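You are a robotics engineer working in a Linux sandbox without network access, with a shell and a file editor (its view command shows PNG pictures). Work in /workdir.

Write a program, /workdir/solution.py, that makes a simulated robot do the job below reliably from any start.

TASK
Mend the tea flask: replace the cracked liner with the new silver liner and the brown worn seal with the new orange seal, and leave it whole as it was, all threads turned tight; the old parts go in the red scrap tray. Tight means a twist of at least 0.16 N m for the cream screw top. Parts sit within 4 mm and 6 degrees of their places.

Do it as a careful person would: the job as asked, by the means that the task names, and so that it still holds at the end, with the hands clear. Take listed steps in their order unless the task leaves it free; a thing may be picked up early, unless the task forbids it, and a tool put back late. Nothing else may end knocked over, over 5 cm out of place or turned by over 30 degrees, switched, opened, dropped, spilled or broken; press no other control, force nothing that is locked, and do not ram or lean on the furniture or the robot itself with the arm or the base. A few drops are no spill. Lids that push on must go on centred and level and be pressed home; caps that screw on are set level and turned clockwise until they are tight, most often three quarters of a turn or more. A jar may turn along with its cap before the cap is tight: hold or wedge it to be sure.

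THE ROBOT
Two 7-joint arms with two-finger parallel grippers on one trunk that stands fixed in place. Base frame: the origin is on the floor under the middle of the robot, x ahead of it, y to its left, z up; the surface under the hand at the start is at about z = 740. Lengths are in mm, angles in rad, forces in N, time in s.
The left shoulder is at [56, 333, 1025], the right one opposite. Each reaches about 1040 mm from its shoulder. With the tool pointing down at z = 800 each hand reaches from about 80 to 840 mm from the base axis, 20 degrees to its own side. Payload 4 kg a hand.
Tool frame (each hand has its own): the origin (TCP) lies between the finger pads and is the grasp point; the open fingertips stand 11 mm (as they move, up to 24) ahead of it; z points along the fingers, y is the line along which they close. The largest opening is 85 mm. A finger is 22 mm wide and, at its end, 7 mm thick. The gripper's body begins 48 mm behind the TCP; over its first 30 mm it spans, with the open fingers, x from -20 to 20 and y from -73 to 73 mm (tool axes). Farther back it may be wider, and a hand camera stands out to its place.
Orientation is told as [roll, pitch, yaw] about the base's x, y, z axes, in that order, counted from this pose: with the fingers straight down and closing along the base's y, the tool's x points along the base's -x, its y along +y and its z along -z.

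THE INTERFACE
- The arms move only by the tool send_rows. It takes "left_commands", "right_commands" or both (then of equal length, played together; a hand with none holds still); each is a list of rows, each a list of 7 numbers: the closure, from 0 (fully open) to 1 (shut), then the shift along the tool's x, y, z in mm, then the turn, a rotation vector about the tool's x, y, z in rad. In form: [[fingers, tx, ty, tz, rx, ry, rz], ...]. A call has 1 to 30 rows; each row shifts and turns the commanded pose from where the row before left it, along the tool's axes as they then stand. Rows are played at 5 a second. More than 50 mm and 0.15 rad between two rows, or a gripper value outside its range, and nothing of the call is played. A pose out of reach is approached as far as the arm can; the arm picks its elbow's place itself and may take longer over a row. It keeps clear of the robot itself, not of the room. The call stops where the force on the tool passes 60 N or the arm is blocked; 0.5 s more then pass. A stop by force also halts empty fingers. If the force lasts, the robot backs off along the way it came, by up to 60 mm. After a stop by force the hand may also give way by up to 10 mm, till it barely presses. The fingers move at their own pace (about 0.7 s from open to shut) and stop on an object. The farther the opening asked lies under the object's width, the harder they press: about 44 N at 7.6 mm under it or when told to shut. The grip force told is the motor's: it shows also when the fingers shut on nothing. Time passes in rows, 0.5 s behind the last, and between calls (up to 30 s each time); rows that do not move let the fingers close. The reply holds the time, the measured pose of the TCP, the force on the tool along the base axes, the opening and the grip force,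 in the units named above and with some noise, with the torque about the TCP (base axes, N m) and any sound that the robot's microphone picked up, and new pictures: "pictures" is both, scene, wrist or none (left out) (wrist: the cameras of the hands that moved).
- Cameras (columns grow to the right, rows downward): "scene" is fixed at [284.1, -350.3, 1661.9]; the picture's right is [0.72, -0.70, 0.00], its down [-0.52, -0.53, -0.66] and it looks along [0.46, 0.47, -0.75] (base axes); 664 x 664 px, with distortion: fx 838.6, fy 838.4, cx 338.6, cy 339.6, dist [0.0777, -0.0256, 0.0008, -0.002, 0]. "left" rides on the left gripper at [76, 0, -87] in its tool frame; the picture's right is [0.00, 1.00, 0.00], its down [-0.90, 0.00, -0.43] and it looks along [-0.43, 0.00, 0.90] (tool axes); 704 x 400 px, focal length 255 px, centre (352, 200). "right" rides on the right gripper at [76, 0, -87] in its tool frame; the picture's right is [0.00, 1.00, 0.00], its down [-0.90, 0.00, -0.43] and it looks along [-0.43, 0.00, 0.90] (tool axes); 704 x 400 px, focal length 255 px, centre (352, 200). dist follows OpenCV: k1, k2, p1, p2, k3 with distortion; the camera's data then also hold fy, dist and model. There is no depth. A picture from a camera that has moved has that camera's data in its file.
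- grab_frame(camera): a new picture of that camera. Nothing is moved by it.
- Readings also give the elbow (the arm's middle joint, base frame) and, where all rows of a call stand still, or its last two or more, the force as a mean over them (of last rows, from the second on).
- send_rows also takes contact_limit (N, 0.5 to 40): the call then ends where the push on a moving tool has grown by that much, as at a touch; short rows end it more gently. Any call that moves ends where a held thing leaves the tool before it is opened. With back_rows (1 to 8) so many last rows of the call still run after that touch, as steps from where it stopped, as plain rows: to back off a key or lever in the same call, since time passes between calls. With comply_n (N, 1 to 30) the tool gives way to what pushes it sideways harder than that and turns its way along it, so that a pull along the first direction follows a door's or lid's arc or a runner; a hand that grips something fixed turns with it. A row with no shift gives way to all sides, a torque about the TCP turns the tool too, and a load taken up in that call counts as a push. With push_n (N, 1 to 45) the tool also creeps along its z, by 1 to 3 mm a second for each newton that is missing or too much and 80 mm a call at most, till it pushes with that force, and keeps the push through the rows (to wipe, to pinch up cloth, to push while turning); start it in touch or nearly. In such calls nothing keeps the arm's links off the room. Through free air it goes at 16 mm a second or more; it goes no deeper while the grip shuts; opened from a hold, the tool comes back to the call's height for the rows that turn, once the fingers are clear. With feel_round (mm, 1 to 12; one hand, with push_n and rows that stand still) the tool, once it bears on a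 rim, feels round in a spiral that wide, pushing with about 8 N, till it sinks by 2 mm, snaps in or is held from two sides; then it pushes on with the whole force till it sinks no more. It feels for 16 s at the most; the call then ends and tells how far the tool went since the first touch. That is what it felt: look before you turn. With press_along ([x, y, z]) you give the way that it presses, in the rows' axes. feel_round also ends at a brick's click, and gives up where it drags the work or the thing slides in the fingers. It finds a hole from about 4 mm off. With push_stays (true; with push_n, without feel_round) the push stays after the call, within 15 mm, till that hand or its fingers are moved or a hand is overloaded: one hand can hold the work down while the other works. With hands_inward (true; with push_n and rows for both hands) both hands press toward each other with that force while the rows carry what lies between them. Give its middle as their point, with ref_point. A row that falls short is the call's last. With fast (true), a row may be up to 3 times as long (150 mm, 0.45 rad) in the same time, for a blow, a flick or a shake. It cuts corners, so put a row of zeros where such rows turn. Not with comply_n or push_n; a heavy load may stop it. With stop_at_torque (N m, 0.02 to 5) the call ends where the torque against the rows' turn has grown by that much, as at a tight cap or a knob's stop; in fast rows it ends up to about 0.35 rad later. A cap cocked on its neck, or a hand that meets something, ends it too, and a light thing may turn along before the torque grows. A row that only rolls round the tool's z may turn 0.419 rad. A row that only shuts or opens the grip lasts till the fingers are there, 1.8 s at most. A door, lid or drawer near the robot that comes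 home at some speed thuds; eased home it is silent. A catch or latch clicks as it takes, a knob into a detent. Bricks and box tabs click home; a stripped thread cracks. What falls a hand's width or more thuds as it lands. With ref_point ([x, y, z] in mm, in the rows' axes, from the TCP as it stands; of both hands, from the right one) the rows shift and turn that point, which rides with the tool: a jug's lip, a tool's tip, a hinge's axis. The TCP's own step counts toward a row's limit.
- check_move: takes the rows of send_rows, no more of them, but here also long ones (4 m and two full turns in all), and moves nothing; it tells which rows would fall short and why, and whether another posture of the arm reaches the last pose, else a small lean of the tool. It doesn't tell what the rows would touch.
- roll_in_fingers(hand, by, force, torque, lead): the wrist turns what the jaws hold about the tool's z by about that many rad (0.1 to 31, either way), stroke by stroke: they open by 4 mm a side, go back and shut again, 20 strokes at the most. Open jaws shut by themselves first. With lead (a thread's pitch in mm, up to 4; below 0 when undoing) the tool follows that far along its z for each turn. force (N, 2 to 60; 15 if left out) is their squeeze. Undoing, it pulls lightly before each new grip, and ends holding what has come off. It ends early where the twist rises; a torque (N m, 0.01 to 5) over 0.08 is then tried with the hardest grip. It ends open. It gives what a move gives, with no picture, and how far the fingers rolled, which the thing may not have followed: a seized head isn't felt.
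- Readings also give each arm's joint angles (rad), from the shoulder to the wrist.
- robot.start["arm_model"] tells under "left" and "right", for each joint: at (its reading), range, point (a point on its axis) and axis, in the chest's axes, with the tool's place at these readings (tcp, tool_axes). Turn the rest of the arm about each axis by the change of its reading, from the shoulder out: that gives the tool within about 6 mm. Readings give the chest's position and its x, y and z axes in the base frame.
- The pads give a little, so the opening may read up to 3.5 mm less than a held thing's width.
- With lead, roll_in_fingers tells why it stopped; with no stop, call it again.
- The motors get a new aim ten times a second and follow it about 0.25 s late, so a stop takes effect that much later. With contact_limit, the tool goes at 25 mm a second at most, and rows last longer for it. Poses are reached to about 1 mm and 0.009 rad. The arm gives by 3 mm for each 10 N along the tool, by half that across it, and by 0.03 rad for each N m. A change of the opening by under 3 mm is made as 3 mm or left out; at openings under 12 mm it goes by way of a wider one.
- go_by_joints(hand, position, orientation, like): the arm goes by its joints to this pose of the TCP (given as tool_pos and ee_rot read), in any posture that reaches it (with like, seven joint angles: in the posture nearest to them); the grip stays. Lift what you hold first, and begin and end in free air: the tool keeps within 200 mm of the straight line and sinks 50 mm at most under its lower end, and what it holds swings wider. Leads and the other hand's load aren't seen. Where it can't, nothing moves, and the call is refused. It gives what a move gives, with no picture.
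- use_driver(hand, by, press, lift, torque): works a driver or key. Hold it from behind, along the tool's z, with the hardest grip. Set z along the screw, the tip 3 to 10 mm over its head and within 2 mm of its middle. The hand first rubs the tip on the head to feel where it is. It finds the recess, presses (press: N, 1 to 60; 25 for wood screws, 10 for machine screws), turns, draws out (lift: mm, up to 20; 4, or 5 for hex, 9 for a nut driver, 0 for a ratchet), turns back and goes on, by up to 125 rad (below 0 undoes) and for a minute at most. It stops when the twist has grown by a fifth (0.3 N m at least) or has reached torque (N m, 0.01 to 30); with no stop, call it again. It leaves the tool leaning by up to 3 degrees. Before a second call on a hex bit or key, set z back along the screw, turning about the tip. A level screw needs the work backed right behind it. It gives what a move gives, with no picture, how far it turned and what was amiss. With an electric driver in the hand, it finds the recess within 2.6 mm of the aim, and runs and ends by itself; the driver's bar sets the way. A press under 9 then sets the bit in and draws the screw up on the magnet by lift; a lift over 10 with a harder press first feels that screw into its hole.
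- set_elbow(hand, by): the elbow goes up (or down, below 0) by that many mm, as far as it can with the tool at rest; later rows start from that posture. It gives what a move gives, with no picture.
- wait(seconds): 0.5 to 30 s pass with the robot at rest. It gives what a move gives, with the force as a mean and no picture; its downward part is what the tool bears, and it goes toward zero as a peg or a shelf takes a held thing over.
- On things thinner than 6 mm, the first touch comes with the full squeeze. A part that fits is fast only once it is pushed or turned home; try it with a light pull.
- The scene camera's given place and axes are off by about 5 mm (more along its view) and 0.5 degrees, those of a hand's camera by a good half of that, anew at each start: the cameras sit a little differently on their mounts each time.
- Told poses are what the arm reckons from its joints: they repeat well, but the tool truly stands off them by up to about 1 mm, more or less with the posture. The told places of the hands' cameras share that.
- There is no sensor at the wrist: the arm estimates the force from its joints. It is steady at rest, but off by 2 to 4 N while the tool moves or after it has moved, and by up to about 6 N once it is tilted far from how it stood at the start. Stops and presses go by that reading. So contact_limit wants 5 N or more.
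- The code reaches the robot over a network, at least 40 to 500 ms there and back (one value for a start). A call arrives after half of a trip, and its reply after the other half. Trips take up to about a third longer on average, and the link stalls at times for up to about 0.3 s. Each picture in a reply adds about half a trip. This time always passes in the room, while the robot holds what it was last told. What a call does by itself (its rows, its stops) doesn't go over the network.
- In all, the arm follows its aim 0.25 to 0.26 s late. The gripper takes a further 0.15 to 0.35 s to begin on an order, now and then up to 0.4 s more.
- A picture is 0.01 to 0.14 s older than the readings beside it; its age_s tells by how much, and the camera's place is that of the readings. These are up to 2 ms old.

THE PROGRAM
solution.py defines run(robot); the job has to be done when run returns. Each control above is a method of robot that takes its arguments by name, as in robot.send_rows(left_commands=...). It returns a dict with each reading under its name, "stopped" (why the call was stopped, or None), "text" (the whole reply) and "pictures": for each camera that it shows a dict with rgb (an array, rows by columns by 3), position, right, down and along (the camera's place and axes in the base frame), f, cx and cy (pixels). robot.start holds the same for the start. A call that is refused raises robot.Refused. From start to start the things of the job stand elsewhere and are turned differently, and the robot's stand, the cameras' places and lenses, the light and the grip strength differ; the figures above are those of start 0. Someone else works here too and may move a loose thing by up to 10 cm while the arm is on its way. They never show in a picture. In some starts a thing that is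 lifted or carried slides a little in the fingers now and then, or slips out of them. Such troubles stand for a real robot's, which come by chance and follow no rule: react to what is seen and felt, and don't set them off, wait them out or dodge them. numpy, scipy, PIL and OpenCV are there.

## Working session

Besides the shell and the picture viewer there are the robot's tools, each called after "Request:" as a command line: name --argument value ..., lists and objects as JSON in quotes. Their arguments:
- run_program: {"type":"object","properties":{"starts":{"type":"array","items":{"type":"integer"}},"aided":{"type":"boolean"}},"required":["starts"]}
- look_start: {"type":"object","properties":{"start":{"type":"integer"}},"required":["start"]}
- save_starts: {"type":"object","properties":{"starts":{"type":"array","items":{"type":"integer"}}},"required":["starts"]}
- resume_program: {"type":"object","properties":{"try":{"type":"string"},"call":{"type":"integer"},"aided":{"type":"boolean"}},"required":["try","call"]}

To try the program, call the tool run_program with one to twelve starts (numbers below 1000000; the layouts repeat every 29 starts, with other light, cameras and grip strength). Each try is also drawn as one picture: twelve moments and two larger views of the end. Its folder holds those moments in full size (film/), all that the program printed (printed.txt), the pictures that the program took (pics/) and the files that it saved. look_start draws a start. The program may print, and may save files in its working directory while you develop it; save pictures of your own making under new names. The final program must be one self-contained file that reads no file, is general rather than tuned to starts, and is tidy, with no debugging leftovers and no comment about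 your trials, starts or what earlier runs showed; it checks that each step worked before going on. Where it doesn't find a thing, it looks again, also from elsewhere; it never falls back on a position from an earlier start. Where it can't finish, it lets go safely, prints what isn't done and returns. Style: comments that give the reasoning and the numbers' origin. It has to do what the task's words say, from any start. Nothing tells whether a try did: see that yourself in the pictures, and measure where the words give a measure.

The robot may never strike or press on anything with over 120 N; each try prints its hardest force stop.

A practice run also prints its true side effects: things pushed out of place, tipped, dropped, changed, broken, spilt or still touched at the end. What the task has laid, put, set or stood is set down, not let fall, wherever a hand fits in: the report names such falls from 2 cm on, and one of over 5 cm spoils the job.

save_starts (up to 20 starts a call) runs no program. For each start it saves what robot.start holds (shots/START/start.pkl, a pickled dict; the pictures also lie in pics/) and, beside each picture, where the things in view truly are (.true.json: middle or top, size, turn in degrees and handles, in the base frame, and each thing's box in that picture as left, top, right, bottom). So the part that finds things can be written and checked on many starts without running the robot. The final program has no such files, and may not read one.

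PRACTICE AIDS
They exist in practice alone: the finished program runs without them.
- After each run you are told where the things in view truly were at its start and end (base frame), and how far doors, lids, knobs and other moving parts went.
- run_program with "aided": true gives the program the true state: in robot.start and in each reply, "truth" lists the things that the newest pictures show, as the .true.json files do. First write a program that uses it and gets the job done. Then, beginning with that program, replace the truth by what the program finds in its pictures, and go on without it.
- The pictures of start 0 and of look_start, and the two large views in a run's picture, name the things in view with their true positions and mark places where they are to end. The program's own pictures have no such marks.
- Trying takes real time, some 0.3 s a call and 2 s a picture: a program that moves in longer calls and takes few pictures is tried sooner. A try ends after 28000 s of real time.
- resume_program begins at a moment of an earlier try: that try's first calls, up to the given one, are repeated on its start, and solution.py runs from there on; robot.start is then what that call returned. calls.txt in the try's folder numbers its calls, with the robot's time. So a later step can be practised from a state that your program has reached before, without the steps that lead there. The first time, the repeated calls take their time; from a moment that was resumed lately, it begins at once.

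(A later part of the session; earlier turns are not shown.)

Request:
run_program --starts '[100,101,102,103,104,105,106,107,108,109,110,111]'

```text
start 100: the program ran to its end; ended at 633 s after 240 calls; force stops 0; side effects: none; picture: runs/045_start100/film.png
truly, at the start (base frame, mm): teal tea flask middle [723.0, 389.0, 811.0], turned -54.0 degrees; new silver liner middle [772.0, 611.0, 829.0], turned -140.0 degrees; new orange seal middle [589.0, 490.0, 756.0], turned -36.0 degrees; teal flask cup middle [709.0, 409.0, 947.0], turned -54.0 degrees; cream screw top middle [709.0, 409.0, 903.0], turned -54.0 degrees; scrap top [640.0, -52.0, 753.0], turned -97.0 degrees; red scrap tray middle [640.0, -52.0, 764.0], turned -97.0 degrees
truly, at the end (base frame, mm): teal tea flask middle [722.0, 388.0, 811.0], turned -55.0 degrees; teal flask cup middle [709.0, 408.0, 947.0], turned -53.0 degrees; cream screw top middle [708.0, 408.0, 903.0], turned 124.0 degrees; cracked liner middle [588.0, -28.0, 833.0], turned -88.0 degrees; brown worn seal middle [666.0, -59.0, 760.0], turned -170.0 degrees; scrap top [640.0, -52.0, 753.0], turned -97.0 degrees; flask leaflet middle [942.0, 502.0, 873.0], turned -97.0 degrees; grey painted board middle [675.0, 251.0, 744.0], turned -97.0 degrees
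The flask is mended.

start 101: the program ran to its end; ended at 601 s after 255 calls; force stops 0; side effects: none; picture: runs/045_start101/film.png
truly, at the start (base frame, mm): teal tea flask middle [670.0, 77.0, 811.0], turned -103.0 degrees; new silver liner middle [765.0, 330.0, 829.0], turned 2.0 degrees; new orange seal middle [659.0, 432.0, 756.0], turned -47.0 degrees; teal flask cup middle [675.0, 101.0, 947.0], turned -103.0 degrees; cream screw top middle [675.0, 101.0, 903.0], turned -103.0 degrees; scrap top [752.0, -145.0, 753.0], turned -89.0 degrees
truly, at the end (base frame, mm): teal tea flask middle [671.0, 78.0, 811.0], turned -103.0 degrees; teal flask cup middle [677.0, 101.0, 947.0], turned -102.0 degrees; cream screw top middle [676.0, 101.0, 903.0], turned 81.0 degrees; cracked liner middle [700.0, -135.0, 833.0], turned -97.0 degrees; brown worn seal middle [792.0, -132.0, 760.0], turned -111.0 degrees; scrap top [753.0, -145.0, 753.0], turned -89.0 degrees; grey painted board middle [744.0, 160.0, 744.0], turned -88.0 degrees; red scrap tray middle [753.0, -145.0, 764.0], turned -89.0 degrees
The flask is mended.

start 102: the program ran to its end; ended at 538 s after 240 calls; force stops 0; side effects: none; picture: runs/045_start102/film.png
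truly, at the start (base frame, mm): teal tea flask middle [652.0, 339.0, 811.0], turned -66.0 degrees; new silver liner middle [729.0, 569.0, 829.0], turned 176.0 degrees; new orange seal middle [629.0, 549.0, 756.0], turned 34.0 degrees; teal flask cup middle [643.0, 361.0, 947.0], turned -66.0 degrees; cream screw top middle [643.0, 361.0, 903.0], turned -66.0 degrees; scrap top [609.0, -97.0, 753.0], turned -95.0 degrees; red scrap tray middle [609.0, -97.0, 764.0], turned -95.0 degrees
truly, at the end (base frame, mm): teal tea flask middle [652.0, 340.0, 811.0], turned -66.0 degrees; teal flask cup middle [644.0, 362.0, 947.0], turned -66.0 degrees; cream screw top middle [643.0, 362.0, 903.0], turned 117.0 degrees; cracked liner middle [557.0, -77.0, 833.0], turned -84.0 degrees; brown worn seal middle [647.0, -85.0, 760.0], turned -148.0 degrees; scrap top [610.0, -98.0, 753.0], turned -95.0 degrees; grey painted board middle [638.0, 206.0, 744.0], turned -95.0 degrees; flask leaflet middle [899.0, 463.0, 873.0], turned -95.0 degrees; red scrap tray middle [610.0, -98.0, 764.0], turned -95.0 degrees
The flask is mended.

start 103: the program ran to its end; ended at 562 s after 255 calls; force stops 0; side effects: none; picture: runs/045_start103/film.png
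truly, at the start (base frame, mm): teal tea flask middle [708.0, 126.0, 811.0], turned -96.0 degrees; new silver liner middle [640.0, 293.0, 829.0], turned 72.0 degrees; new orange seal middle [738.0, 273.0, 756.0], turned -63.0 degrees; teal flask cup middle [710.0, 150.0, 947.0], turned -96.0 degrees; cream screw top middle [710.0, 150.0, 903.0], turned -96.0 degrees; scrap top [705.0, -104.0, 753.0], turned -90.0 degrees; red scrap tray middle [705.0, -104.0, 764.0], turned -90.0 degrees
truly, at the end (base frame, mm): teal tea flask middle [708.0, 126.0, 811.0], turned -96.0 degrees; teal flask cup middle [711.0, 151.0, 947.0], turned -96.0 degrees; cream screw top middle [710.0, 150.0, 903.0], turned 83.0 degrees; cracked liner middle [650.0, -89.0, 833.0], turned -94.0 degrees; brown worn seal middle [741.0, -85.0, 760.0], turned -88.0 degrees; scrap top [706.0, -105.0, 753.0], turned -90.0 degrees; grey painted board middle [705.0, 201.0, 744.0], turned -90.0 degrees; red scrap tray middle [706.0, -105.0, 764.0], turned -90.0 degrees
The flask is mended.

start 104: the program ran to its end; ended at 655 s after 239 calls; force stops 0; side effects: none; picture: runs/045_start104/film.png
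truly, at the start (base frame, mm): teal tea flask middle [683.0, 232.0, 811.0], turned -91.0 degrees; new silver liner middle [605.0, 419.0, 829.0], turned -79.0 degrees; new orange seal middle [729.0, 422.0, 756.0], turned 25.0 degrees; teal flask cup middle [683.0, 256.0, 947.0], turned -91.0 degrees; cream screw top middle [683.0, 256.0, 903.0], turned -91.0 degrees; scrap top [646.0, -91.0, 753.0], turned -91.0 degrees; red scrap tray middle [646.0, -91.0, 764.0], turned -91.0 degrees
truly, at the end (base frame, mm): teal tea flask middle [684.0, 232.0, 811.0], turned -90.0 degrees; teal flask cup middle [684.0, 257.0, 947.0], turned -90.0 degrees; cream screw top middle [684.0, 256.0, 903.0], turned 89.0 degrees; cracked liner middle [591.0, -106.0, 833.0], turned -94.0 degrees; brown worn seal middle [655.0, -74.0, 760.0], turned -157.0 degrees; scrap top [646.0, -92.0, 753.0], turned -91.0 degrees; grey painted board middle [649.0, 213.0, 744.0], turned -91.0 degrees; flask leaflet middle [888.0, 491.0, 873.0], turned -91.0 degrees
The flask is mended.

start 105: the program ran to its end; ended at 555 s after 249 calls; force stops 0; side effects: none; picture: runs/045_start105/film.png
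truly, at the start (base frame, mm): teal tea flask middle [613.0, 306.0, 811.0], turned -48.0 degrees; new silver liner middle [716.0, 576.0, 829.0], turned -6.0 degrees; new orange seal middle [604.0, 608.0, 756.0], turned -164.0 degrees; teal flask cup middle [597.0, 324.0, 947.0], turned -48.0 degrees; cream screw top middle [597.0, 324.0, 903.0], turned -48.0 degrees; scrap top [677.0, -89.0, 753.0], turned -89.0 degrees
truly, at the end (base frame, mm): teal tea flask middle [613.0, 306.0, 811.0], turned -49.0 degrees; teal flask cup middle [598.0, 324.0, 947.0], turned -48.0 degrees; cream screw top middle [597.0, 324.0, 903.0], turned 132.0 degrees; cracked liner middle [701.0, -71.0, 833.0], turned -89.0 degrees; brown worn seal middle [634.0, -110.0, 760.0], turned -146.0 degrees; scrap top [677.0, -90.0, 753.0], turned -89.0 degrees; grey painted board middle [674.0, 216.0, 744.0], turned -89.0 degrees; flask leaflet middle [908.0, 498.0, 873.0], turned -89.0 degrees
The flask is mended.

start 106: the program ran to its end; ended at 523 s after 237 calls; force stops 0; side effects: none; picture: runs/045_start106/film.png
truly, at the start (base frame, mm): teal tea flask middle [688.0, 123.0, 811.0], turned -109.0 degrees; new silver liner middle [688.0, 292.0, 829.0], turned 40.0 degrees; new orange seal middle [546.0, 501.0, 756.0], turned -167.0 degrees; teal flask cup middle [695.0, 146.0, 947.0], turned -109.0 degrees; cream screw top middle [695.0, 146.0, 903.0], turned -109.0 degrees; scrap top [693.0, -80.0, 753.0], turned -87.0 degrees
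truly, at the end (base frame, mm): teal tea flask middle [688.0, 122.0, 811.0], turned -108.0 degrees; teal flask cup middle [697.0, 145.0, 947.0], turned -109.0 degrees; cream screw top middle [696.0, 145.0, 903.0], turned 71.0 degrees; cracked liner middle [707.0, -62.0, 833.0], turned -92.0 degrees; brown worn seal middle [639.0, -103.0, 760.0], turned 173.0 degrees; scrap top [694.0, -81.0, 753.0], turned -87.0 degrees; grey painted board middle [678.0, 224.0, 744.0], turned -87.0 degrees; red scrap tray middle [694.0, -81.0, 764.0], turned -87.0 degrees
The flask is mended.

start 107: the program ran to its end; ended at 526 s after 238 calls; force stops 0; side effects: none; picture: runs/045_start107/film.png
truly, at the start (base frame, mm): teal tea flask middle [683.0, 247.0, 811.0], turned -53.0 degrees; new silver liner middle [639.0, 512.0, 829.0], turned -62.0 degrees; new orange seal middle [647.0, 383.0, 756.0], turned -100.0 degrees; teal flask cup middle [669.0, 266.0, 947.0], turned -53.0 degrees; cream screw top middle [669.0, 266.0, 903.0], turned -53.0 degrees; scrap top [655.0, -85.0, 753.0], turned -90.0 degrees; red scrap tray middle [655.0, -85.0, 764.0], turned -90.0 degrees
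truly, at the end (base frame, mm): teal tea flask middle [683.0, 246.0, 811.0], turned -53.0 degrees; teal flask cup middle [669.0, 264.0, 947.0], turned -54.0 degrees; cream screw top middle [669.0, 266.0, 903.0], turned 125.0 degrees; cracked liner middle [602.0, -104.0, 833.0], turned -92.0 degrees; brown worn seal middle [653.0, -69.0, 760.0], turned -133.0 degrees; scrap top [656.0, -86.0, 753.0], turned -90.0 degrees; grey painted board middle [655.0, 220.0, 744.0], turned -90.0 degrees; flask leaflet middle [891.0, 500.0, 873.0], turned -90.0 degrees
The flask is mended.

start 108: the program ran to its end; ended at 569 s after 263 calls; force stops 0; side effects: none; picture: runs/045_start108/film.png
truly, at the start (base frame, mm): teal tea flask middle [575.0, 36.0, 811.0], turned -106.0 degrees; new silver liner middle [705.0, 423.0, 829.0], turned -55.0 degrees; new orange seal middle [664.0, 260.0, 756.0], turned -93.0 degrees; teal flask cup middle [581.0, 59.0, 947.0], turned -106.0 degrees; cream screw top middle [581.0, 59.0, 903.0], turned -106.0 degrees; scrap top [627.0, -219.0, 753.0], turned -91.0 degrees
truly, at the end (base frame, mm): teal tea flask middle [579.0, 35.0, 811.0], turned -96.0 degrees; teal flask cup middle [582.0, 59.0, 947.0], turned -106.0 degrees; cream screw top middle [582.0, 59.0, 903.0], turned 83.0 degrees; cracked liner middle [572.0, -205.0, 833.0], turned -99.0 degrees; brown worn seal middle [663.0, -208.0, 760.0], turned -123.0 degrees; grey painted board middle [635.0, 86.0, 744.0], turned -91.0 degrees; red scrap tray middle [628.0, -220.0, 764.0], turned -91.0 degrees
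The flask is mended.

start 109: the program ran to its end; ended at 602 s after 273 calls; force stops 0; side effects: none; picture: runs/045_start109/film.png
truly, at the start (base frame, mm): teal tea flask middle [689.0, 274.0, 811.0], turned -68.0 degrees; new silver liner middle [784.0, 482.0, 829.0], turned 150.0 degrees; new orange seal middle [609.0, 462.0, 756.0], turned 117.0 degrees; teal flask cup middle [680.0, 296.0, 947.0], turned -68.0 degrees; cream screw top middle [680.0, 296.0, 903.0], turned -68.0 degrees; scrap top [746.0, -95.0, 753.0], turned -89.0 degrees
truly, at the end (base frame, mm): teal tea flask middle [689.0, 273.0, 811.0], turned -69.0 degrees; teal flask cup middle [682.0, 295.0, 947.0], turned -65.0 degrees; cream screw top middle [681.0, 295.0, 903.0], turned 112.0 degrees; cracked liner middle [696.0, -79.0, 833.0], turned -95.0 degrees; brown worn seal middle [785.0, -76.0, 760.0], turned -102.0 degrees; scrap top [746.0, -96.0, 753.0], turned -89.0 degrees; grey painted board middle [741.0, 210.0, 744.0], turned -89.0 degrees; flask leaflet middle [972.0, 494.0, 873.0], turned -89.0 degrees
The flask is mended.

start 110: the program ran to its end; ended at 628 s after 261 calls; force stops 0; side effects: none; picture: runs/045_start110/film.png
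truly, at the start (base frame, mm): teal tea flask middle [558.0, 185.0, 811.0], turned -123.0 degrees; new silver liner middle [620.0, 379.0, 829.0], turned -141.0 degrees; new orange seal middle [438.0, 383.0, 756.0], turned 70.0 degrees; teal flask cup middle [571.0, 206.0, 947.0], turned -123.0 degrees; cream screw top middle [571.0, 206.0, 903.0], turned -123.0 degrees; scrap top [573.0, -255.0, 753.0], turned -90.0 degrees; red scrap tray middle [573.0, -255.0, 764.0], turned -90.0 degrees
truly, at the end (base frame, mm): teal tea flask middle [558.0, 186.0, 811.0], turned -124.0 degrees; teal flask cup middle [572.0, 206.0, 947.0], turned -123.0 degrees; cream screw top middle [571.0, 206.0, 903.0], turned 56.0 degrees; cracked liner middle [530.0, -243.0, 833.0], turned -110.0 degrees; brown worn seal middle [610.0, -239.0, 760.0], turned -174.0 degrees; grey painted board middle [573.0, 50.0, 744.0], turned -90.0 degrees; flask leaflet middle [809.0, 330.0, 873.0], turned -90.0 degrees; red scrap tray middle [573.0, -256.0, 764.0], turned -90.0 degrees
The flask is mended.

start 111: the program ran to its end; ended at 542 s after 238 calls; force stops 0; side effects: none; picture: runs/045_start111/film.png
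truly, at the start (base frame, mm): teal tea flask middle [651.0, 303.0, 811.0], turned -108.0 degrees; new silver liner middle [733.0, 557.0, 829.0], turned 82.0 degrees; new orange seal middle [558.0, 439.0, 756.0], turned -101.0 degrees; teal flask cup middle [659.0, 326.0, 947.0], turned -108.0 degrees; cream screw top middle [659.0, 326.0, 903.0], turned -108.0 degrees; scrap top [629.0, -87.0, 753.0], turned -96.0 degrees; red scrap tray middle [629.0, -87.0, 764.0], turned -96.0 degrees
truly, at the end (base frame, mm): teal tea flask middle [651.0, 303.0, 811.0], turned -108.0 degrees; teal flask cup middle [659.0, 326.0, 947.0], turned -107.0 degrees; cream screw top middle [658.0, 326.0, 903.0], turned 72.0 degrees; cracked liner middle [573.0, -62.0, 833.0], turned -90.0 degrees; brown worn seal middle [653.0, -71.0, 760.0], turned -154.0 degrees; scrap top [630.0, -87.0, 753.0], turned -96.0 degrees; grey painted board middle [659.0, 217.0, 744.0], turned -96.0 degrees; flask leaflet middle [922.0, 472.0, 873.0], turned -96.0 degrees
The flask is mended.
```

View /workdir/runs/045_start108/film.png

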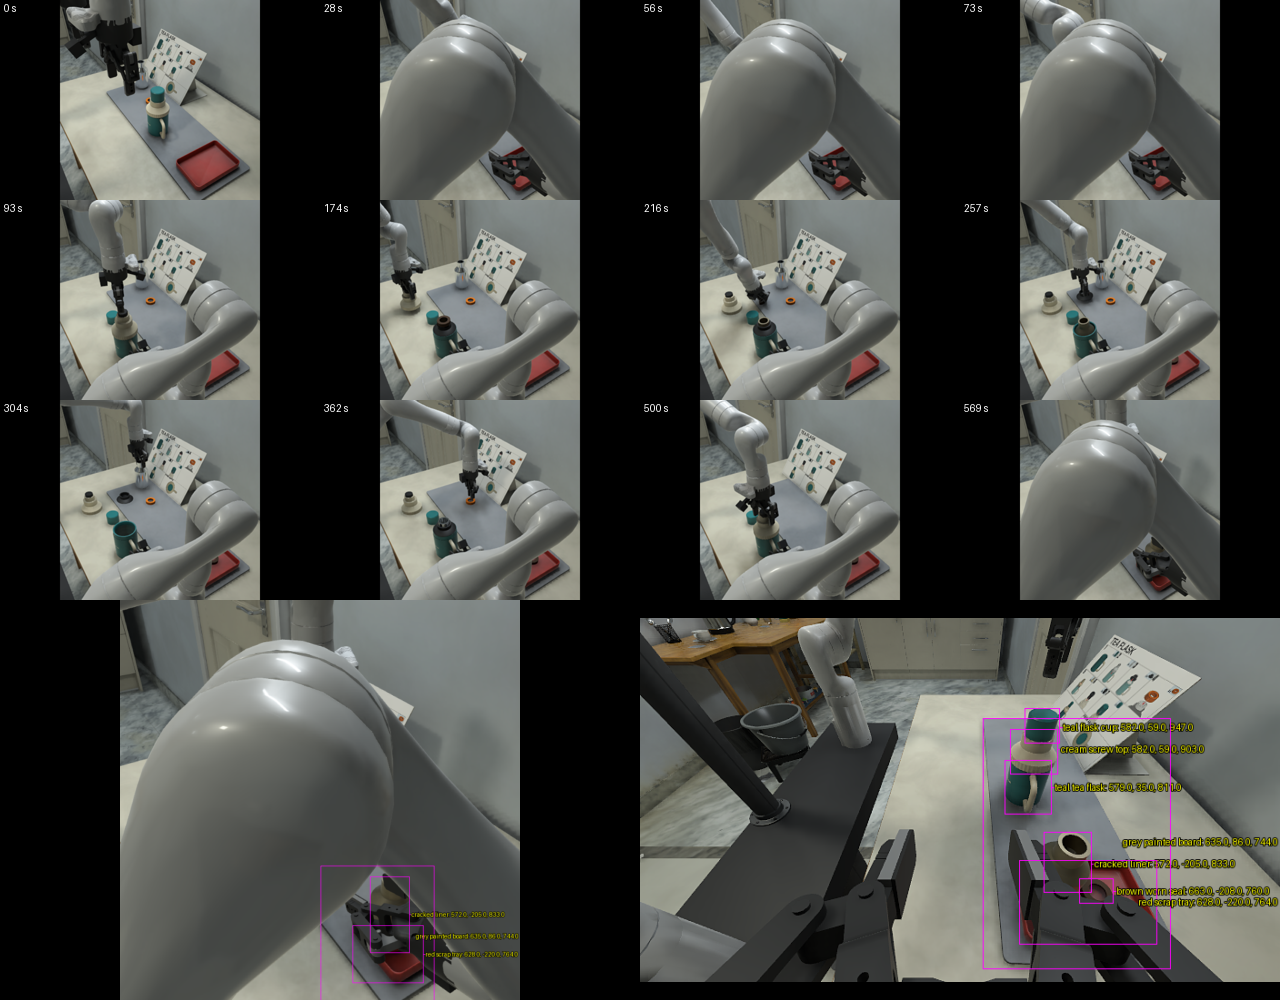

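```bash
cd /workdir; ls runs/045_start108 runs/045_start108/film; ls runs/045_start108/pics | head -100 | tr '\n' ' '
```

```text
runs/045_start108:
calls.txt
film
film.png
pics
printed.txt
solution.py

runs/045_start108/film:
00_0s.png
01_28s.png
02_56s.png
03_73s.png
04_93s.png
05_174s.png
06_216s.png
07_257s.png
08_304s.png
09_362s.png
10_500s.png
11_569s.png
000_left.json 000_left.png 000_right.json 000_right.png 000_scene.json 000_scene.png 007_left.json 007_left.png 009_left.json 009_left.png 012_left.json 012_left.png 015_left.json 015_left.png 021_left.json 021_left.png 024_left.json 024_left.png 031_left.json 031_left.png 034_left.json 034_left.png 040_left.json 040_left.png 043_left.json 043_left.png 050_left.json 050_left.png 054_left.json 054_left.png 059_left.json 059_left.png 069_left.json 069_left.png 073_left.json 073_left.png 079_left.json 079_left.png 083_left.json 083_left.png 089_left.json 089_left.png 091_left.json 091_left.png 099_left.json 099_left.png 102_left.json 102_left.png 108_left.json 108_left.png 112_left.json 112_left.png 118_left.json 118_left.png 123_left.json 123_left.png 128_left.json 128_left.png 131_left.json 131_left.png 137_left.json 137_left.png 140_left.json 140_left.png 146_left.json 146_left.png 148_left.json 148_left.png 155_left.json 155_left.png 157_left.json 157_left.png 163_left.json 163_left.png 165_left.json 165_left.png 167_left.json 167_left.png 174_left.json 174_left.png 177_left.json 177_left.png 182_left.json 182_left.png 185_left.json 185_left.png 187_left.json 187_left.png 193_left.json 193_left.png 197_left.json 197_left.png 203_left.json 203_left.png 205_left.json 205_left.png 210_left.json 210_left.png 213_left.json 213_left.png 
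```

```bash
cd /workdir; cat > dev/verify.py <<'E'
import glob,sys,os,cv2,numpy as np
tiles=[]
for d in sorted(sum([glob.glob('/workdir/runs/%s*'%a) for a in sys.argv[1:]],[])):
    calls=[l.split() for l in open(d+'/calls.txt') if l[0].isdigit()]
    rolls=[int(c[0]) for c in calls if 'roll_in_fingers' in c]
    pics=sorted(int(os.path.basename(p)[:3]) for p in glob.glob(d+'/pics/*_left.png'))
    before=[p for p in pics if p<rolls[-1]]
    row=[]
    for p in (before[-7],pics[-1]):
        im=cv2.imread(d+'/pics/%03d_left.png'%p)[110:350,242:462].copy()
        cv2.putText(im,'%s/%d'%(d.split('start')[-1],p),(2,14),0,0.5,(0,255,255),1); row.append(im)
    tiles.append(np.hstack(row))
while len(tiles)%3: tiles.append(0*tiles[0])
cv2.imwrite('/tmp/v.png',np.vstack([np.hstack(tiles[i:i+3]) for i in range(0,len(tiles),3)]))
E
python3 dev/verify.py 045
```

```text
(no output)
```

View /tmp/v.png

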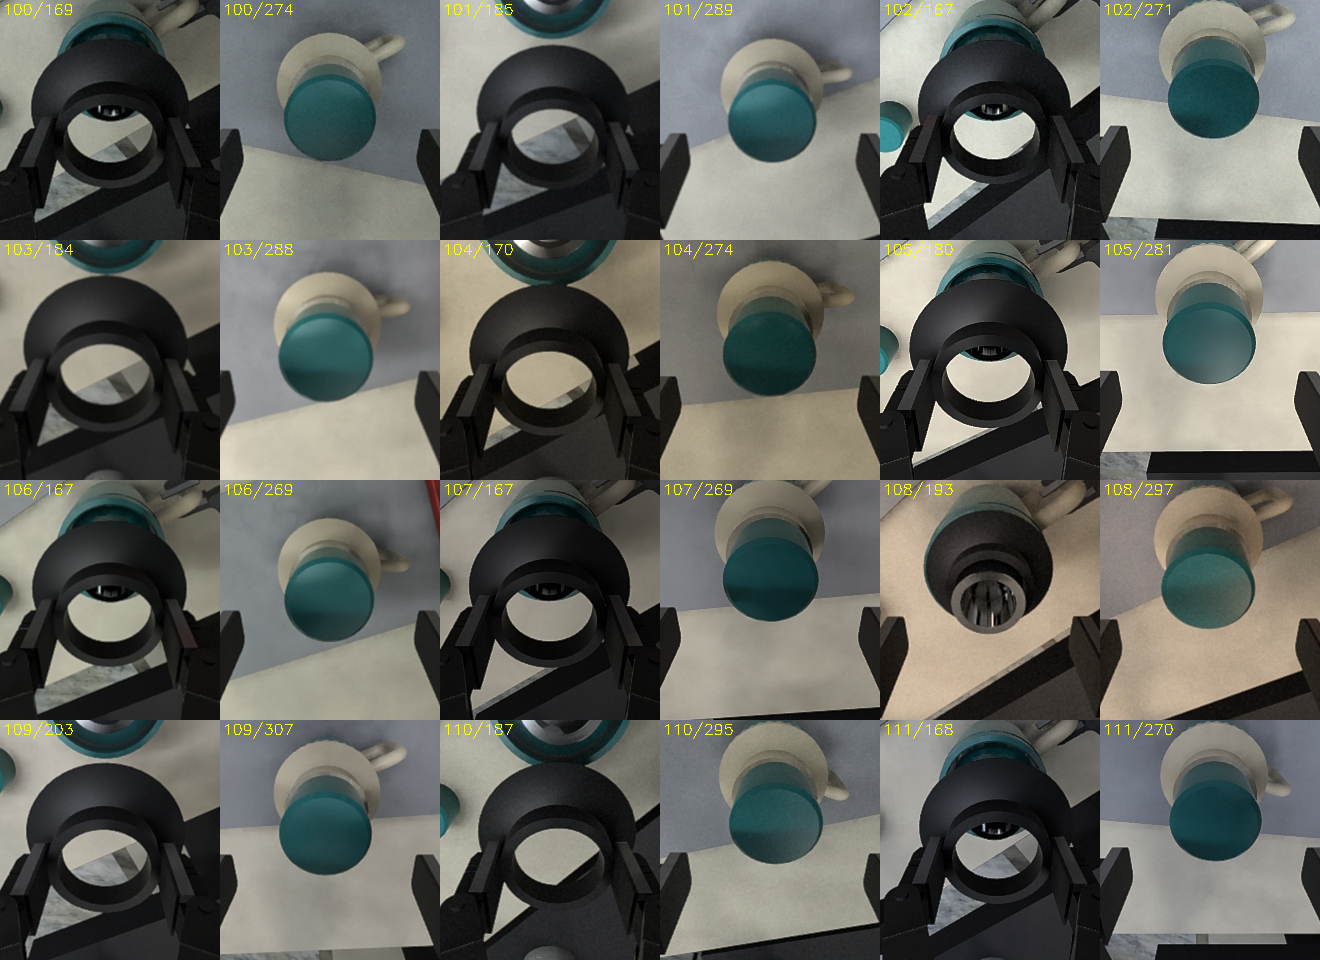

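```bash
cd /workdir; cat > dev/verify.py <<'E'
import glob,sys,os,cv2,numpy as np
tiles=[]
for d in sorted(sum([glob.glob('/workdir/runs/%s*'%a) for a in sys.argv[1:]],[])):
    pics=sorted(glob.glob(d+'/pics/*_left.png'))
    def orange(p):
        im=cv2.imread(p)[170:330,290:414].astype(float)+3
        return ((im[...,2]/im[...,1]>1.5)&(im[...,1]/im[...,0]>1.5)).sum()
    p=next((p for p in pics[::-1] if orange(p)>900),pics[-1])
    im=cv2.imread(p)[110:350,242:462].copy()
    cv2.putText(im,'%s/%s'%(d.split('start')[-1],os.path.basename(p)[:3]),(2,14),0,0.5,(0,255,255),1); tiles.append(im)
while len(tiles)%6: tiles.append(0*tiles[0])
cv2.imwrite('/tmp/v.png',np.vstack([np.hstack(tiles[i:i+6]) for i in range(0,len(tiles),6)]))
E
python3 dev/verify.py 045
```

```text
(no output)
```

View /tmp/v.png

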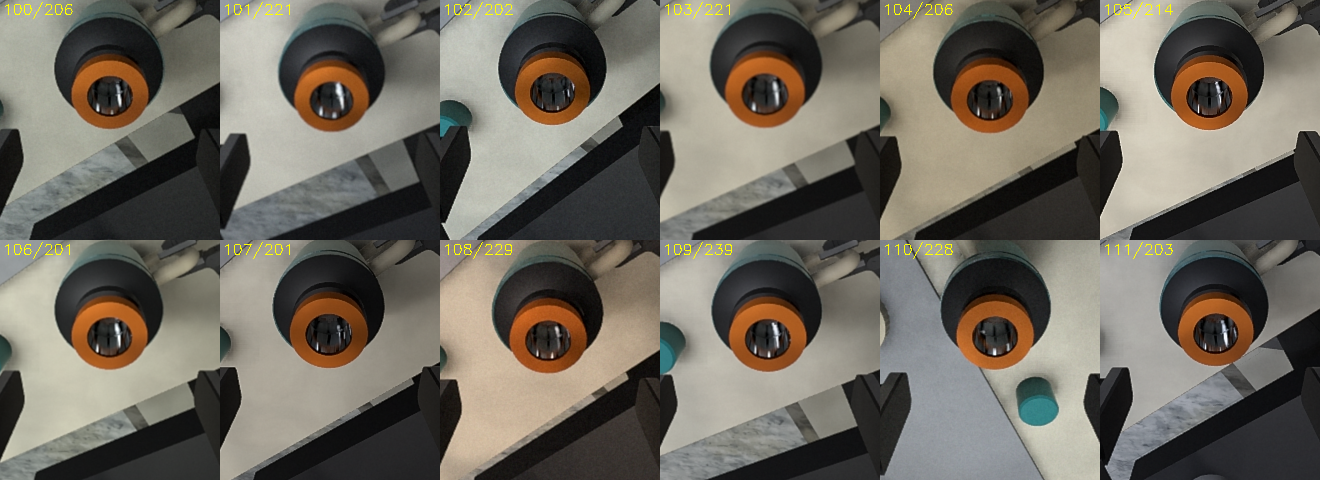

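Request:
run_program --starts '[112,113,114,115,116,117,118,119,120,121,123,125]'

```text
start 112: the program ran to its end; ended at 609 s after 239 calls; force stops 0; side effects: none; picture: runs/046_start112/film.png
truly, at the start (base frame, mm): teal tea flask middle [695.0, 323.0, 811.0], turned -60.0 degrees; new silver liner middle [743.0, 529.0, 829.0], turned 172.0 degrees; new orange seal middle [584.0, 523.0, 756.0], turned -92.0 degrees; teal flask cup middle [683.0, 344.0, 947.0], turned -60.0 degrees; cream screw top middle [683.0, 344.0, 903.0], turned -60.0 degrees; scrap top [678.0, -85.0, 753.0], turned -93.0 degrees
truly, at the end (base frame, mm): teal tea flask middle [694.0, 324.0, 811.0], turned -60.0 degrees; teal flask cup middle [682.0, 345.0, 947.0], turned -59.0 degrees; cream screw top middle [682.0, 345.0, 903.0], turned 119.0 degrees; cracked liner middle [689.0, -68.0, 833.0], turned -94.0 degrees; brown worn seal middle [625.0, -101.0, 760.0], turned 175.0 degrees; scrap top [679.0, -85.0, 753.0], turned -93.0 degrees; grey painted board middle [694.0, 220.0, 744.0], turned -93.0 degrees; flask leaflet middle [945.0, 487.0, 873.0], turned -93.0 degrees
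The flask is mended.

start 113: the program ran to its end; ended at 616 s after 252 calls; force stops 0; side effects: none; picture: runs/046_start113/film.png
truly, at the start (base frame, mm): teal tea flask middle [616.0, 297.0, 811.0], turned -101.0 degrees; new silver liner middle [568.0, 477.0, 829.0], turned -147.0 degrees; new orange seal middle [727.0, 619.0, 756.0], turned 82.0 degrees; teal flask cup middle [621.0, 321.0, 947.0], turned -101.0 degrees; cream screw top middle [621.0, 321.0, 903.0], turned -101.0 degrees; scrap top [668.0, -86.0, 753.0], turned -88.0 degrees
truly, at the end (base frame, mm): teal tea flask middle [616.0, 297.0, 811.0], turned -103.0 degrees; teal flask cup middle [621.0, 320.0, 947.0], turned -102.0 degrees; cream screw top middle [621.0, 320.0, 903.0], turned 77.0 degrees; cracked liner middle [721.0, -101.0, 833.0], turned -87.0 degrees; brown worn seal middle [654.0, -68.0, 760.0], turned -135.0 degrees; scrap top [668.0, -87.0, 753.0], turned -88.0 degrees; grey painted board middle [659.0, 219.0, 744.0], turned -88.0 degrees; flask leaflet middle [888.0, 505.0, 873.0], turned -88.0 degrees
Trouble: stopped in row 7 (left hand): the held thing left the tool; the commanded pose is now the measured one
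The flask is mended.

start 114: the program ran to its end; ended at 594 s after 255 calls; force stops 0; side effects: none; picture: runs/046_start114/film.png
truly, at the start (base frame, mm): teal tea flask middle [663.0, 265.0, 811.0], turned -64.0 degrees; new silver liner middle [677.0, 586.0, 829.0], turned -152.0 degrees; new orange seal middle [562.0, 452.0, 756.0], turned 4.0 degrees; teal flask cup middle [652.0, 287.0, 947.0], turned -64.0 degrees; cream screw top middle [652.0, 287.0, 903.0], turned -64.0 degrees; scrap top [719.0, -51.0, 753.0], turned -88.0 degrees
truly, at the end (base frame, mm): teal tea flask middle [663.0, 266.0, 811.0], turned -63.0 degrees; teal flask cup middle [653.0, 287.0, 947.0], turned -62.0 degrees; cream screw top middle [652.0, 287.0, 903.0], turned 116.0 degrees; cracked liner middle [665.0, -36.0, 833.0], turned -91.0 degrees; brown worn seal middle [733.0, -72.0, 760.0], turned -138.0 degrees; scrap top [724.0, -55.0, 753.0], turned -89.0 degrees; grey painted board middle [706.0, 253.0, 744.0], turned -88.0 degrees; flask leaflet middle [931.0, 543.0, 873.0], turned -88.0 degrees
The flask is mended.

start 115: the program ran to its end; ended at 560 s after 255 calls; force stops 0; side effects: none; picture: runs/046_start115/film.png
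truly, at the start (base frame, mm): teal tea flask middle [711.0, 105.0, 811.0], turned -66.0 degrees; new silver liner middle [752.0, 313.0, 829.0], turned -67.0 degrees; new orange seal middle [657.0, 468.0, 756.0], turned 82.0 degrees; teal flask cup middle [702.0, 127.0, 947.0], turned -66.0 degrees; cream screw top middle [702.0, 127.0, 903.0], turned -66.0 degrees; scrap top [693.0, -89.0, 753.0], turned -93.0 degrees
truly, at the end (base frame, mm): teal tea flask middle [712.0, 106.0, 811.0], turned -65.0 degrees; teal flask cup middle [702.0, 127.0, 947.0], turned -66.0 degrees; cream screw top middle [702.0, 128.0, 903.0], turned 114.0 degrees; cracked liner middle [639.0, -67.0, 833.0], turned -97.0 degrees; brown worn seal middle [727.0, -92.0, 760.0], turned -91.0 degrees; scrap top [693.0, -89.0, 753.0], turned -93.0 degrees; grey painted board middle [711.0, 215.0, 744.0], turned -93.0 degrees; red scrap tray middle [693.0, -89.0, 764.0], turned -93.0 degrees
The flask is mended.

start 116: the program ran to its end; ended at 613 s after 273 calls; force stops 0; side effects: none; picture: runs/046_start116/film.png
truly, at the start (base frame, mm): teal tea flask middle [668.0, 236.0, 811.0], turned -89.0 degrees; new silver liner middle [636.0, 442.0, 829.0], turned 170.0 degrees; new orange seal middle [703.0, 546.0, 756.0], turned -133.0 degrees; teal flask cup middle [668.0, 260.0, 947.0], turned -89.0 degrees; cream screw top middle [668.0, 260.0, 903.0], turned -89.0 degrees; scrap top [699.0, -73.0, 753.0], turned -92.0 degrees
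truly, at the end (base frame, mm): teal tea flask middle [668.0, 235.0, 811.0], turned -87.0 degrees; teal flask cup middle [665.0, 260.0, 947.0], turned -106.0 degrees; cream screw top middle [666.0, 260.0, 903.0], turned 93.0 degrees; cracked liner middle [642.0, -54.0, 833.0], turned -97.0 degrees; brown worn seal middle [733.0, -77.0, 760.0], turned -95.0 degrees; scrap top [700.0, -74.0, 753.0], turned -92.0 degrees; grey painted board middle [712.0, 231.0, 744.0], turned -92.0 degrees; flask leaflet middle [960.0, 501.0, 873.0], turned -92.0 degrees
Trouble: the new seal is not home
The flask is mended.

start 117: the program ran to its end; ended at 591 s after 269 calls; force stops 0; side effects: none; picture: runs/046_start117/film.png
truly, at the start (base frame, mm): teal tea flask middle [670.0, 5.0, 811.0], turned -95.0 degrees; new silver liner middle [642.0, 198.0, 829.0], turned 149.0 degrees; new orange seal middle [613.0, 302.0, 756.0], turned 157.0 degrees; teal flask cup middle [672.0, 29.0, 947.0], turned -95.0 degrees; cream screw top middle [672.0, 29.0, 903.0], turned -95.0 degrees; scrap top [687.0, -203.0, 753.0], turned -90.0 degrees; grey painted board middle [685.0, 102.0, 744.0], turned -90.0 degrees
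truly, at the end (base frame, mm): teal tea flask middle [672.0, 5.0, 811.0], turned -94.0 degrees; teal flask cup middle [675.0, 29.0, 947.0], turned -95.0 degrees; cream screw top middle [673.0, 29.0, 903.0], turned 112.0 degrees; cracked liner middle [629.0, -189.0, 833.0], turned -101.0 degrees; brown worn seal middle [721.0, -185.0, 760.0], turned -118.0 degrees; scrap top [688.0, -204.0, 753.0], turned -90.0 degrees; grey painted board middle [685.0, 102.0, 744.0], turned -90.0 degrees; red scrap tray middle [688.0, -204.0, 764.0], turned -90.0 degrees
Trouble: stopped in row 6 (left hand): the held thing left the tool; the commanded pose is now the measured one
The flask is mended.

start 118: the program ran to its end; ended at 652 s after 238 calls; force stops 0; side effects: none; picture: runs/046_start118/film.png
truly, at the start (base frame, mm): teal tea flask middle [685.0, 347.0, 811.0], turned -100.0 degrees; new silver liner middle [555.0, 404.0, 829.0], turned 47.0 degrees; new orange seal middle [505.0, 618.0, 756.0], turned -29.0 degrees; teal flask cup middle [689.0, 371.0, 947.0], turned -100.0 degrees; cream screw top middle [689.0, 371.0, 903.0], turned -100.0 degrees; scrap top [634.0, -14.0, 753.0], turned -90.0 degrees; red scrap tray middle [634.0, -14.0, 764.0], turned -90.0 degrees
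truly, at the end (base frame, mm): teal tea flask middle [685.0, 347.0, 811.0], turned -101.0 degrees; teal flask cup middle [691.0, 371.0, 947.0], turned -99.0 degrees; cream screw top middle [690.0, 371.0, 903.0], turned 79.0 degrees; cracked liner middle [580.0, 2.0, 833.0], turned -83.0 degrees; brown worn seal middle [675.0, 4.0, 760.0], turned -145.0 degrees; scrap top [635.0, -14.0, 753.0], turned -90.0 degrees; grey painted board middle [631.0, 291.0, 744.0], turned -90.0 degrees; flask leaflet middle [865.0, 573.0, 873.0], turned -89.0 degrees
The flask is mended.

start 119: the program ran to its end; ended at 689 s after 274 calls; force stops 0; side effects: none; picture: runs/046_start119/film.png
truly, at the start (base frame, mm): teal tea flask middle [611.0, 104.0, 811.0], turned -40.0 degrees; new silver liner middle [375.0, 359.0, 777.0], turned 90.0 degrees; new orange seal middle [682.0, 299.0, 756.0], turned 4.0 degrees; teal flask cup middle [593.0, 120.0, 947.0], turned -40.0 degrees; cream screw top middle [593.0, 120.0, 903.0], turned -40.0 degrees; scrap top [616.0, -232.0, 753.0], turned -90.0 degrees
truly, at the end (base frame, mm): teal tea flask middle [611.0, 104.0, 811.0], turned -39.0 degrees; teal flask cup middle [593.0, 119.0, 947.0], turned -40.0 degrees; cream screw top middle [593.0, 119.0, 903.0], turned 149.0 degrees; cracked liner middle [579.0, -216.0, 833.0], turned -92.0 degrees; brown worn seal middle [651.0, -220.0, 760.0], turned -121.0 degrees; scrap top [617.0, -233.0, 753.0], turned -90.0 degrees; grey painted board middle [618.0, 72.0, 744.0], turned -90.0 degrees; red scrap tray middle [617.0, -233.0, 764.0], turned -90.0 degrees; flask leaflet middle [857.0, 351.0, 873.0], turned -90.0 degrees
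The flask is mended.

start 120: the program ran to its end; ended at 571 s after 261 calls; force stops 0; side effects: none; picture: runs/046_start120/film.png
truly, at the start (base frame, mm): teal tea flask middle [647.0, 18.0, 811.0], turned -43.0 degrees; new silver liner middle [647.0, 314.0, 829.0], turned -143.0 degrees; new orange seal middle [677.0, 183.0, 756.0], turned -41.0 degrees; teal flask cup middle [629.0, 34.0, 947.0], turned -43.0 degrees; cream screw top middle [629.0, 34.0, 903.0], turned -43.0 degrees; scrap top [654.0, -193.0, 753.0], turned -90.0 degrees
truly, at the end (base frame, mm): teal tea flask middle [646.0, 17.0, 811.0], turned -44.0 degrees; teal flask cup middle [629.0, 33.0, 947.0], turned -39.0 degrees; cream screw top middle [629.0, 33.0, 903.0], turned 136.0 degrees; cracked liner middle [601.0, -179.0, 833.0], turned -99.0 degrees; brown worn seal middle [692.0, -177.0, 760.0], turned -124.0 degrees; scrap top [654.0, -193.0, 753.0], turned -90.0 degrees; grey painted board middle [652.0, 112.0, 744.0], turned -90.0 degrees; red scrap tray middle [654.0, -193.0, 764.0], turned -90.0 degrees
The flask is mended.

start 121: the program ran to its end; ended at 586 s after 238 calls; force stops 0; side effects: none; picture: runs/046_start121/film.png
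truly, at the start (base frame, mm): teal tea flask middle [682.0, 256.0, 811.0], turned -65.0 degrees; new silver liner middle [757.0, 465.0, 829.0], turned -121.0 degrees; new orange seal middle [643.0, 478.0, 756.0], turned -73.0 degrees; teal flask cup middle [672.0, 278.0, 947.0], turned -65.0 degrees; cream screw top middle [672.0, 278.0, 903.0], turned -65.0 degrees; scrap top [691.0, 35.0, 753.0], turned -124.0 degrees
truly, at the end (base frame, mm): teal tea flask middle [681.0, 256.0, 811.0], turned -65.0 degrees; teal flask cup middle [671.0, 277.0, 947.0], turned -64.0 degrees; cream screw top middle [671.0, 278.0, 903.0], turned 114.0 degrees; cracked liner middle [635.0, 52.0, 833.0], turned -78.0 degrees; brown worn seal middle [715.0, 39.0, 760.0], turned -149.0 degrees; scrap top [692.0, 35.0, 753.0], turned -124.0 degrees; grey painted board middle [721.0, 144.0, 744.0], turned -90.0 degrees; red scrap tray middle [692.0, 35.0, 764.0], turned -124.0 degrees; flask leaflet middle [958.0, 423.0, 873.0], turned -90.0 degrees
The flask is mended.

start 123: the program ran to its end; ended at 647 s after 273 calls; force stops 0; side effects: none; picture: runs/046_start123/film.png
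truly, at the start (base frame, mm): teal tea flask middle [717.0, 197.0, 811.0], turned -50.0 degrees; new silver liner middle [484.0, 454.0, 777.0], turned 95.0 degrees; new orange seal middle [758.0, 425.0, 756.0], turned -21.0 degrees; teal flask cup middle [701.0, 216.0, 947.0], turned -50.0 degrees; cream screw top middle [701.0, 216.0, 903.0], turned -50.0 degrees; scrap top [727.0, -144.0, 753.0], turned -92.0 degrees
truly, at the end (base frame, mm): teal tea flask middle [717.0, 197.0, 811.0], turned -51.0 degrees; teal flask cup middle [703.0, 215.0, 947.0], turned -49.0 degrees; cream screw top middle [702.0, 216.0, 903.0], turned 129.0 degrees; cracked liner middle [678.0, -125.0, 833.0], turned -97.0 degrees; brown worn seal middle [766.0, -146.0, 760.0], turned -77.0 degrees; scrap top [728.0, -145.0, 753.0], turned -91.0 degrees; grey painted board middle [735.0, 161.0, 744.0], turned -92.0 degrees; flask leaflet middle [979.0, 434.0, 873.0], turned -92.0 degrees
The flask is mended.

start 125: the program ran to its end; ended at 640 s after 259 calls; force stops 0; side effects: none; picture: runs/046_start125/film.png
truly, at the start (base frame, mm): teal tea flask middle [593.0, 406.0, 811.0], turned -125.0 degrees; new silver liner middle [396.0, 596.0, 778.0], turned -88.0 degrees; new orange seal middle [631.0, 597.0, 756.0], turned -102.0 degrees; teal flask cup middle [607.0, 426.0, 947.0], turned -125.0 degrees; cream screw top middle [607.0, 426.0, 903.0], turned -125.0 degrees; scrap top [671.0, 193.0, 753.0], turned 78.0 degrees
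truly, at the end (base frame, mm): teal tea flask middle [593.0, 404.0, 811.0], turned -124.0 degrees; teal flask cup middle [607.0, 424.0, 947.0], turned -125.0 degrees; cream screw top middle [607.0, 424.0, 903.0], turned 55.0 degrees; cracked liner middle [620.0, 218.0, 833.0], turned -64.0 degrees; brown worn seal middle [709.0, 199.0, 760.0], turned -80.0 degrees; scrap top [671.0, 193.0, 753.0], turned 78.0 degrees; grey painted board middle [668.0, 302.0, 744.0], turned -88.0 degrees; red scrap tray middle [671.0, 193.0, 764.0], turned 78.0 degrees; flask leaflet middle [893.0, 592.0, 873.0], turned -88.0 degrees
The flask is mended.
```

```bash
cd /workdir; cmp solution.py dev/final_v1.py && echo same; python3 dev/verify.py 046; ls runs/046_start116/pics | grep png | tr '\n' ' ' | sed 's/_left.png//g'; echo; head -5 runs/046_start116/calls.txt; grep -c . runs/046_start116/calls.txt; grep -v "send_rows$" runs/046_start116/calls.txt | head -20
```

```text
same
000 000_right.png 000_scene.png 007 009 012 015 021 024 031 034 040 043 050 054 059 069 074 080 084 090 092 100 103 109 111 118 121 127 129 136 140 146 148 155 157 162 165 167 173 177 182 184 186 193 196 201 204 206 213 220 240 242 247 249 252 258 260 269 275 280 283 289 291 296 298 300 307 
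1 2.6 s send_rows
2 14.3 s go_by_joints
3 24.7 s go_by_joints
4 25.7 s send_rows
5 25.8 s grab_frame
273
2 14.3 s go_by_joints
3 24.7 s go_by_joints
5 25.8 s grab_frame
7 28.1 s grab_frame
9 30.7 s grab_frame
11 41.5 s grab_frame
16 49.0 s grab_frame
18 53.5 s grab_frame
24 61.6 s grab_frame
26 64.9 s grab_frame
31 73.0 s grab_frame
33 76.9 s grab_frame
39 85.3 s grab_frame
42 91.2 s grab_frame
46 98.5 s grab_frame
49 175.2 s roll_in_fingers
54 180.8 s grab_frame
55 182.8 s set_elbow
58 190.6 s grab_frame
64 199.0 s grab_frame
```

View /tmp/v.png

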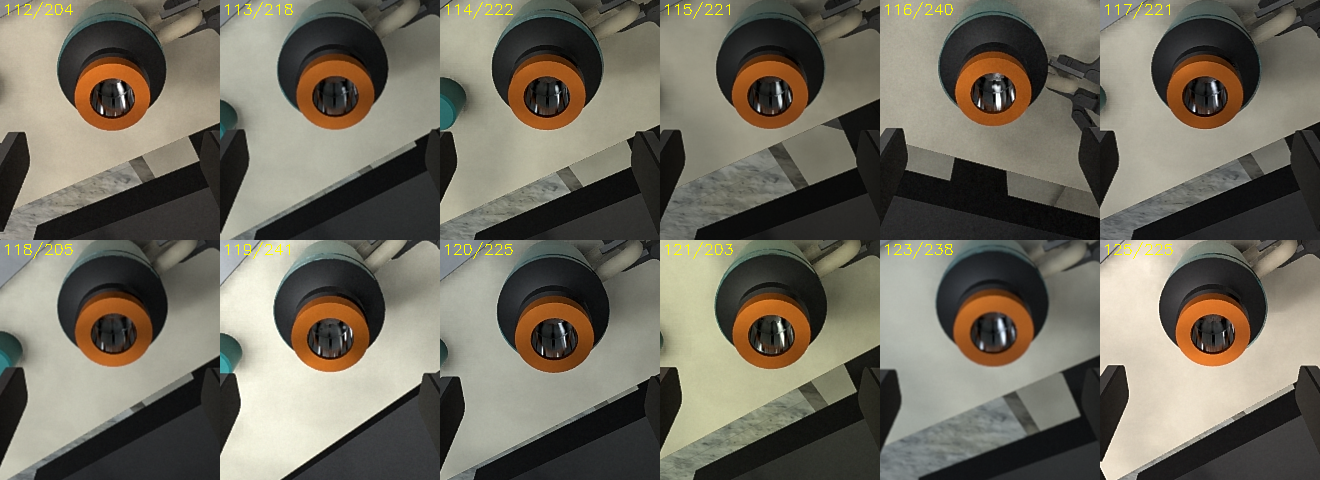

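```bash
cd /workdir; cat > dev/sheet.py <<'E'
import glob,sys,os,cv2,numpy as np
d=glob.glob('/workdir/runs/%s'%sys.argv[1])[0]; a,b=int(sys.argv[2]),int(sys.argv[3]); out=sys.argv[4]; crop=len(sys.argv)>5
tiles=[]
for p in sorted(glob.glob(d+'/pics/*_left.png')):
    n=int(os.path.basename(p)[:3])
    if a<=n<=b:
        im=cv2.imread(p); im=im[100:360,222:482].copy() if crop else cv2.resize(im,(264,150),interpolation=cv2.INTER_AREA)
        cv2.putText(im,str(n),(2,14),0,0.5,(0,255,255),1); tiles.append(im)
while len(tiles)%5: tiles.append(0*tiles[0])
cv2.imwrite(out,np.vstack([np.hstack(tiles[i:i+5]) for i in range(0,len(tiles),5)]))
E
python3 dev/sheet.py 046_start116 204 240 /tmp/a.png crop; python3 dev/sheet.py 046_start114 60 175 /tmp/b.png
```

```text
(no output)
```

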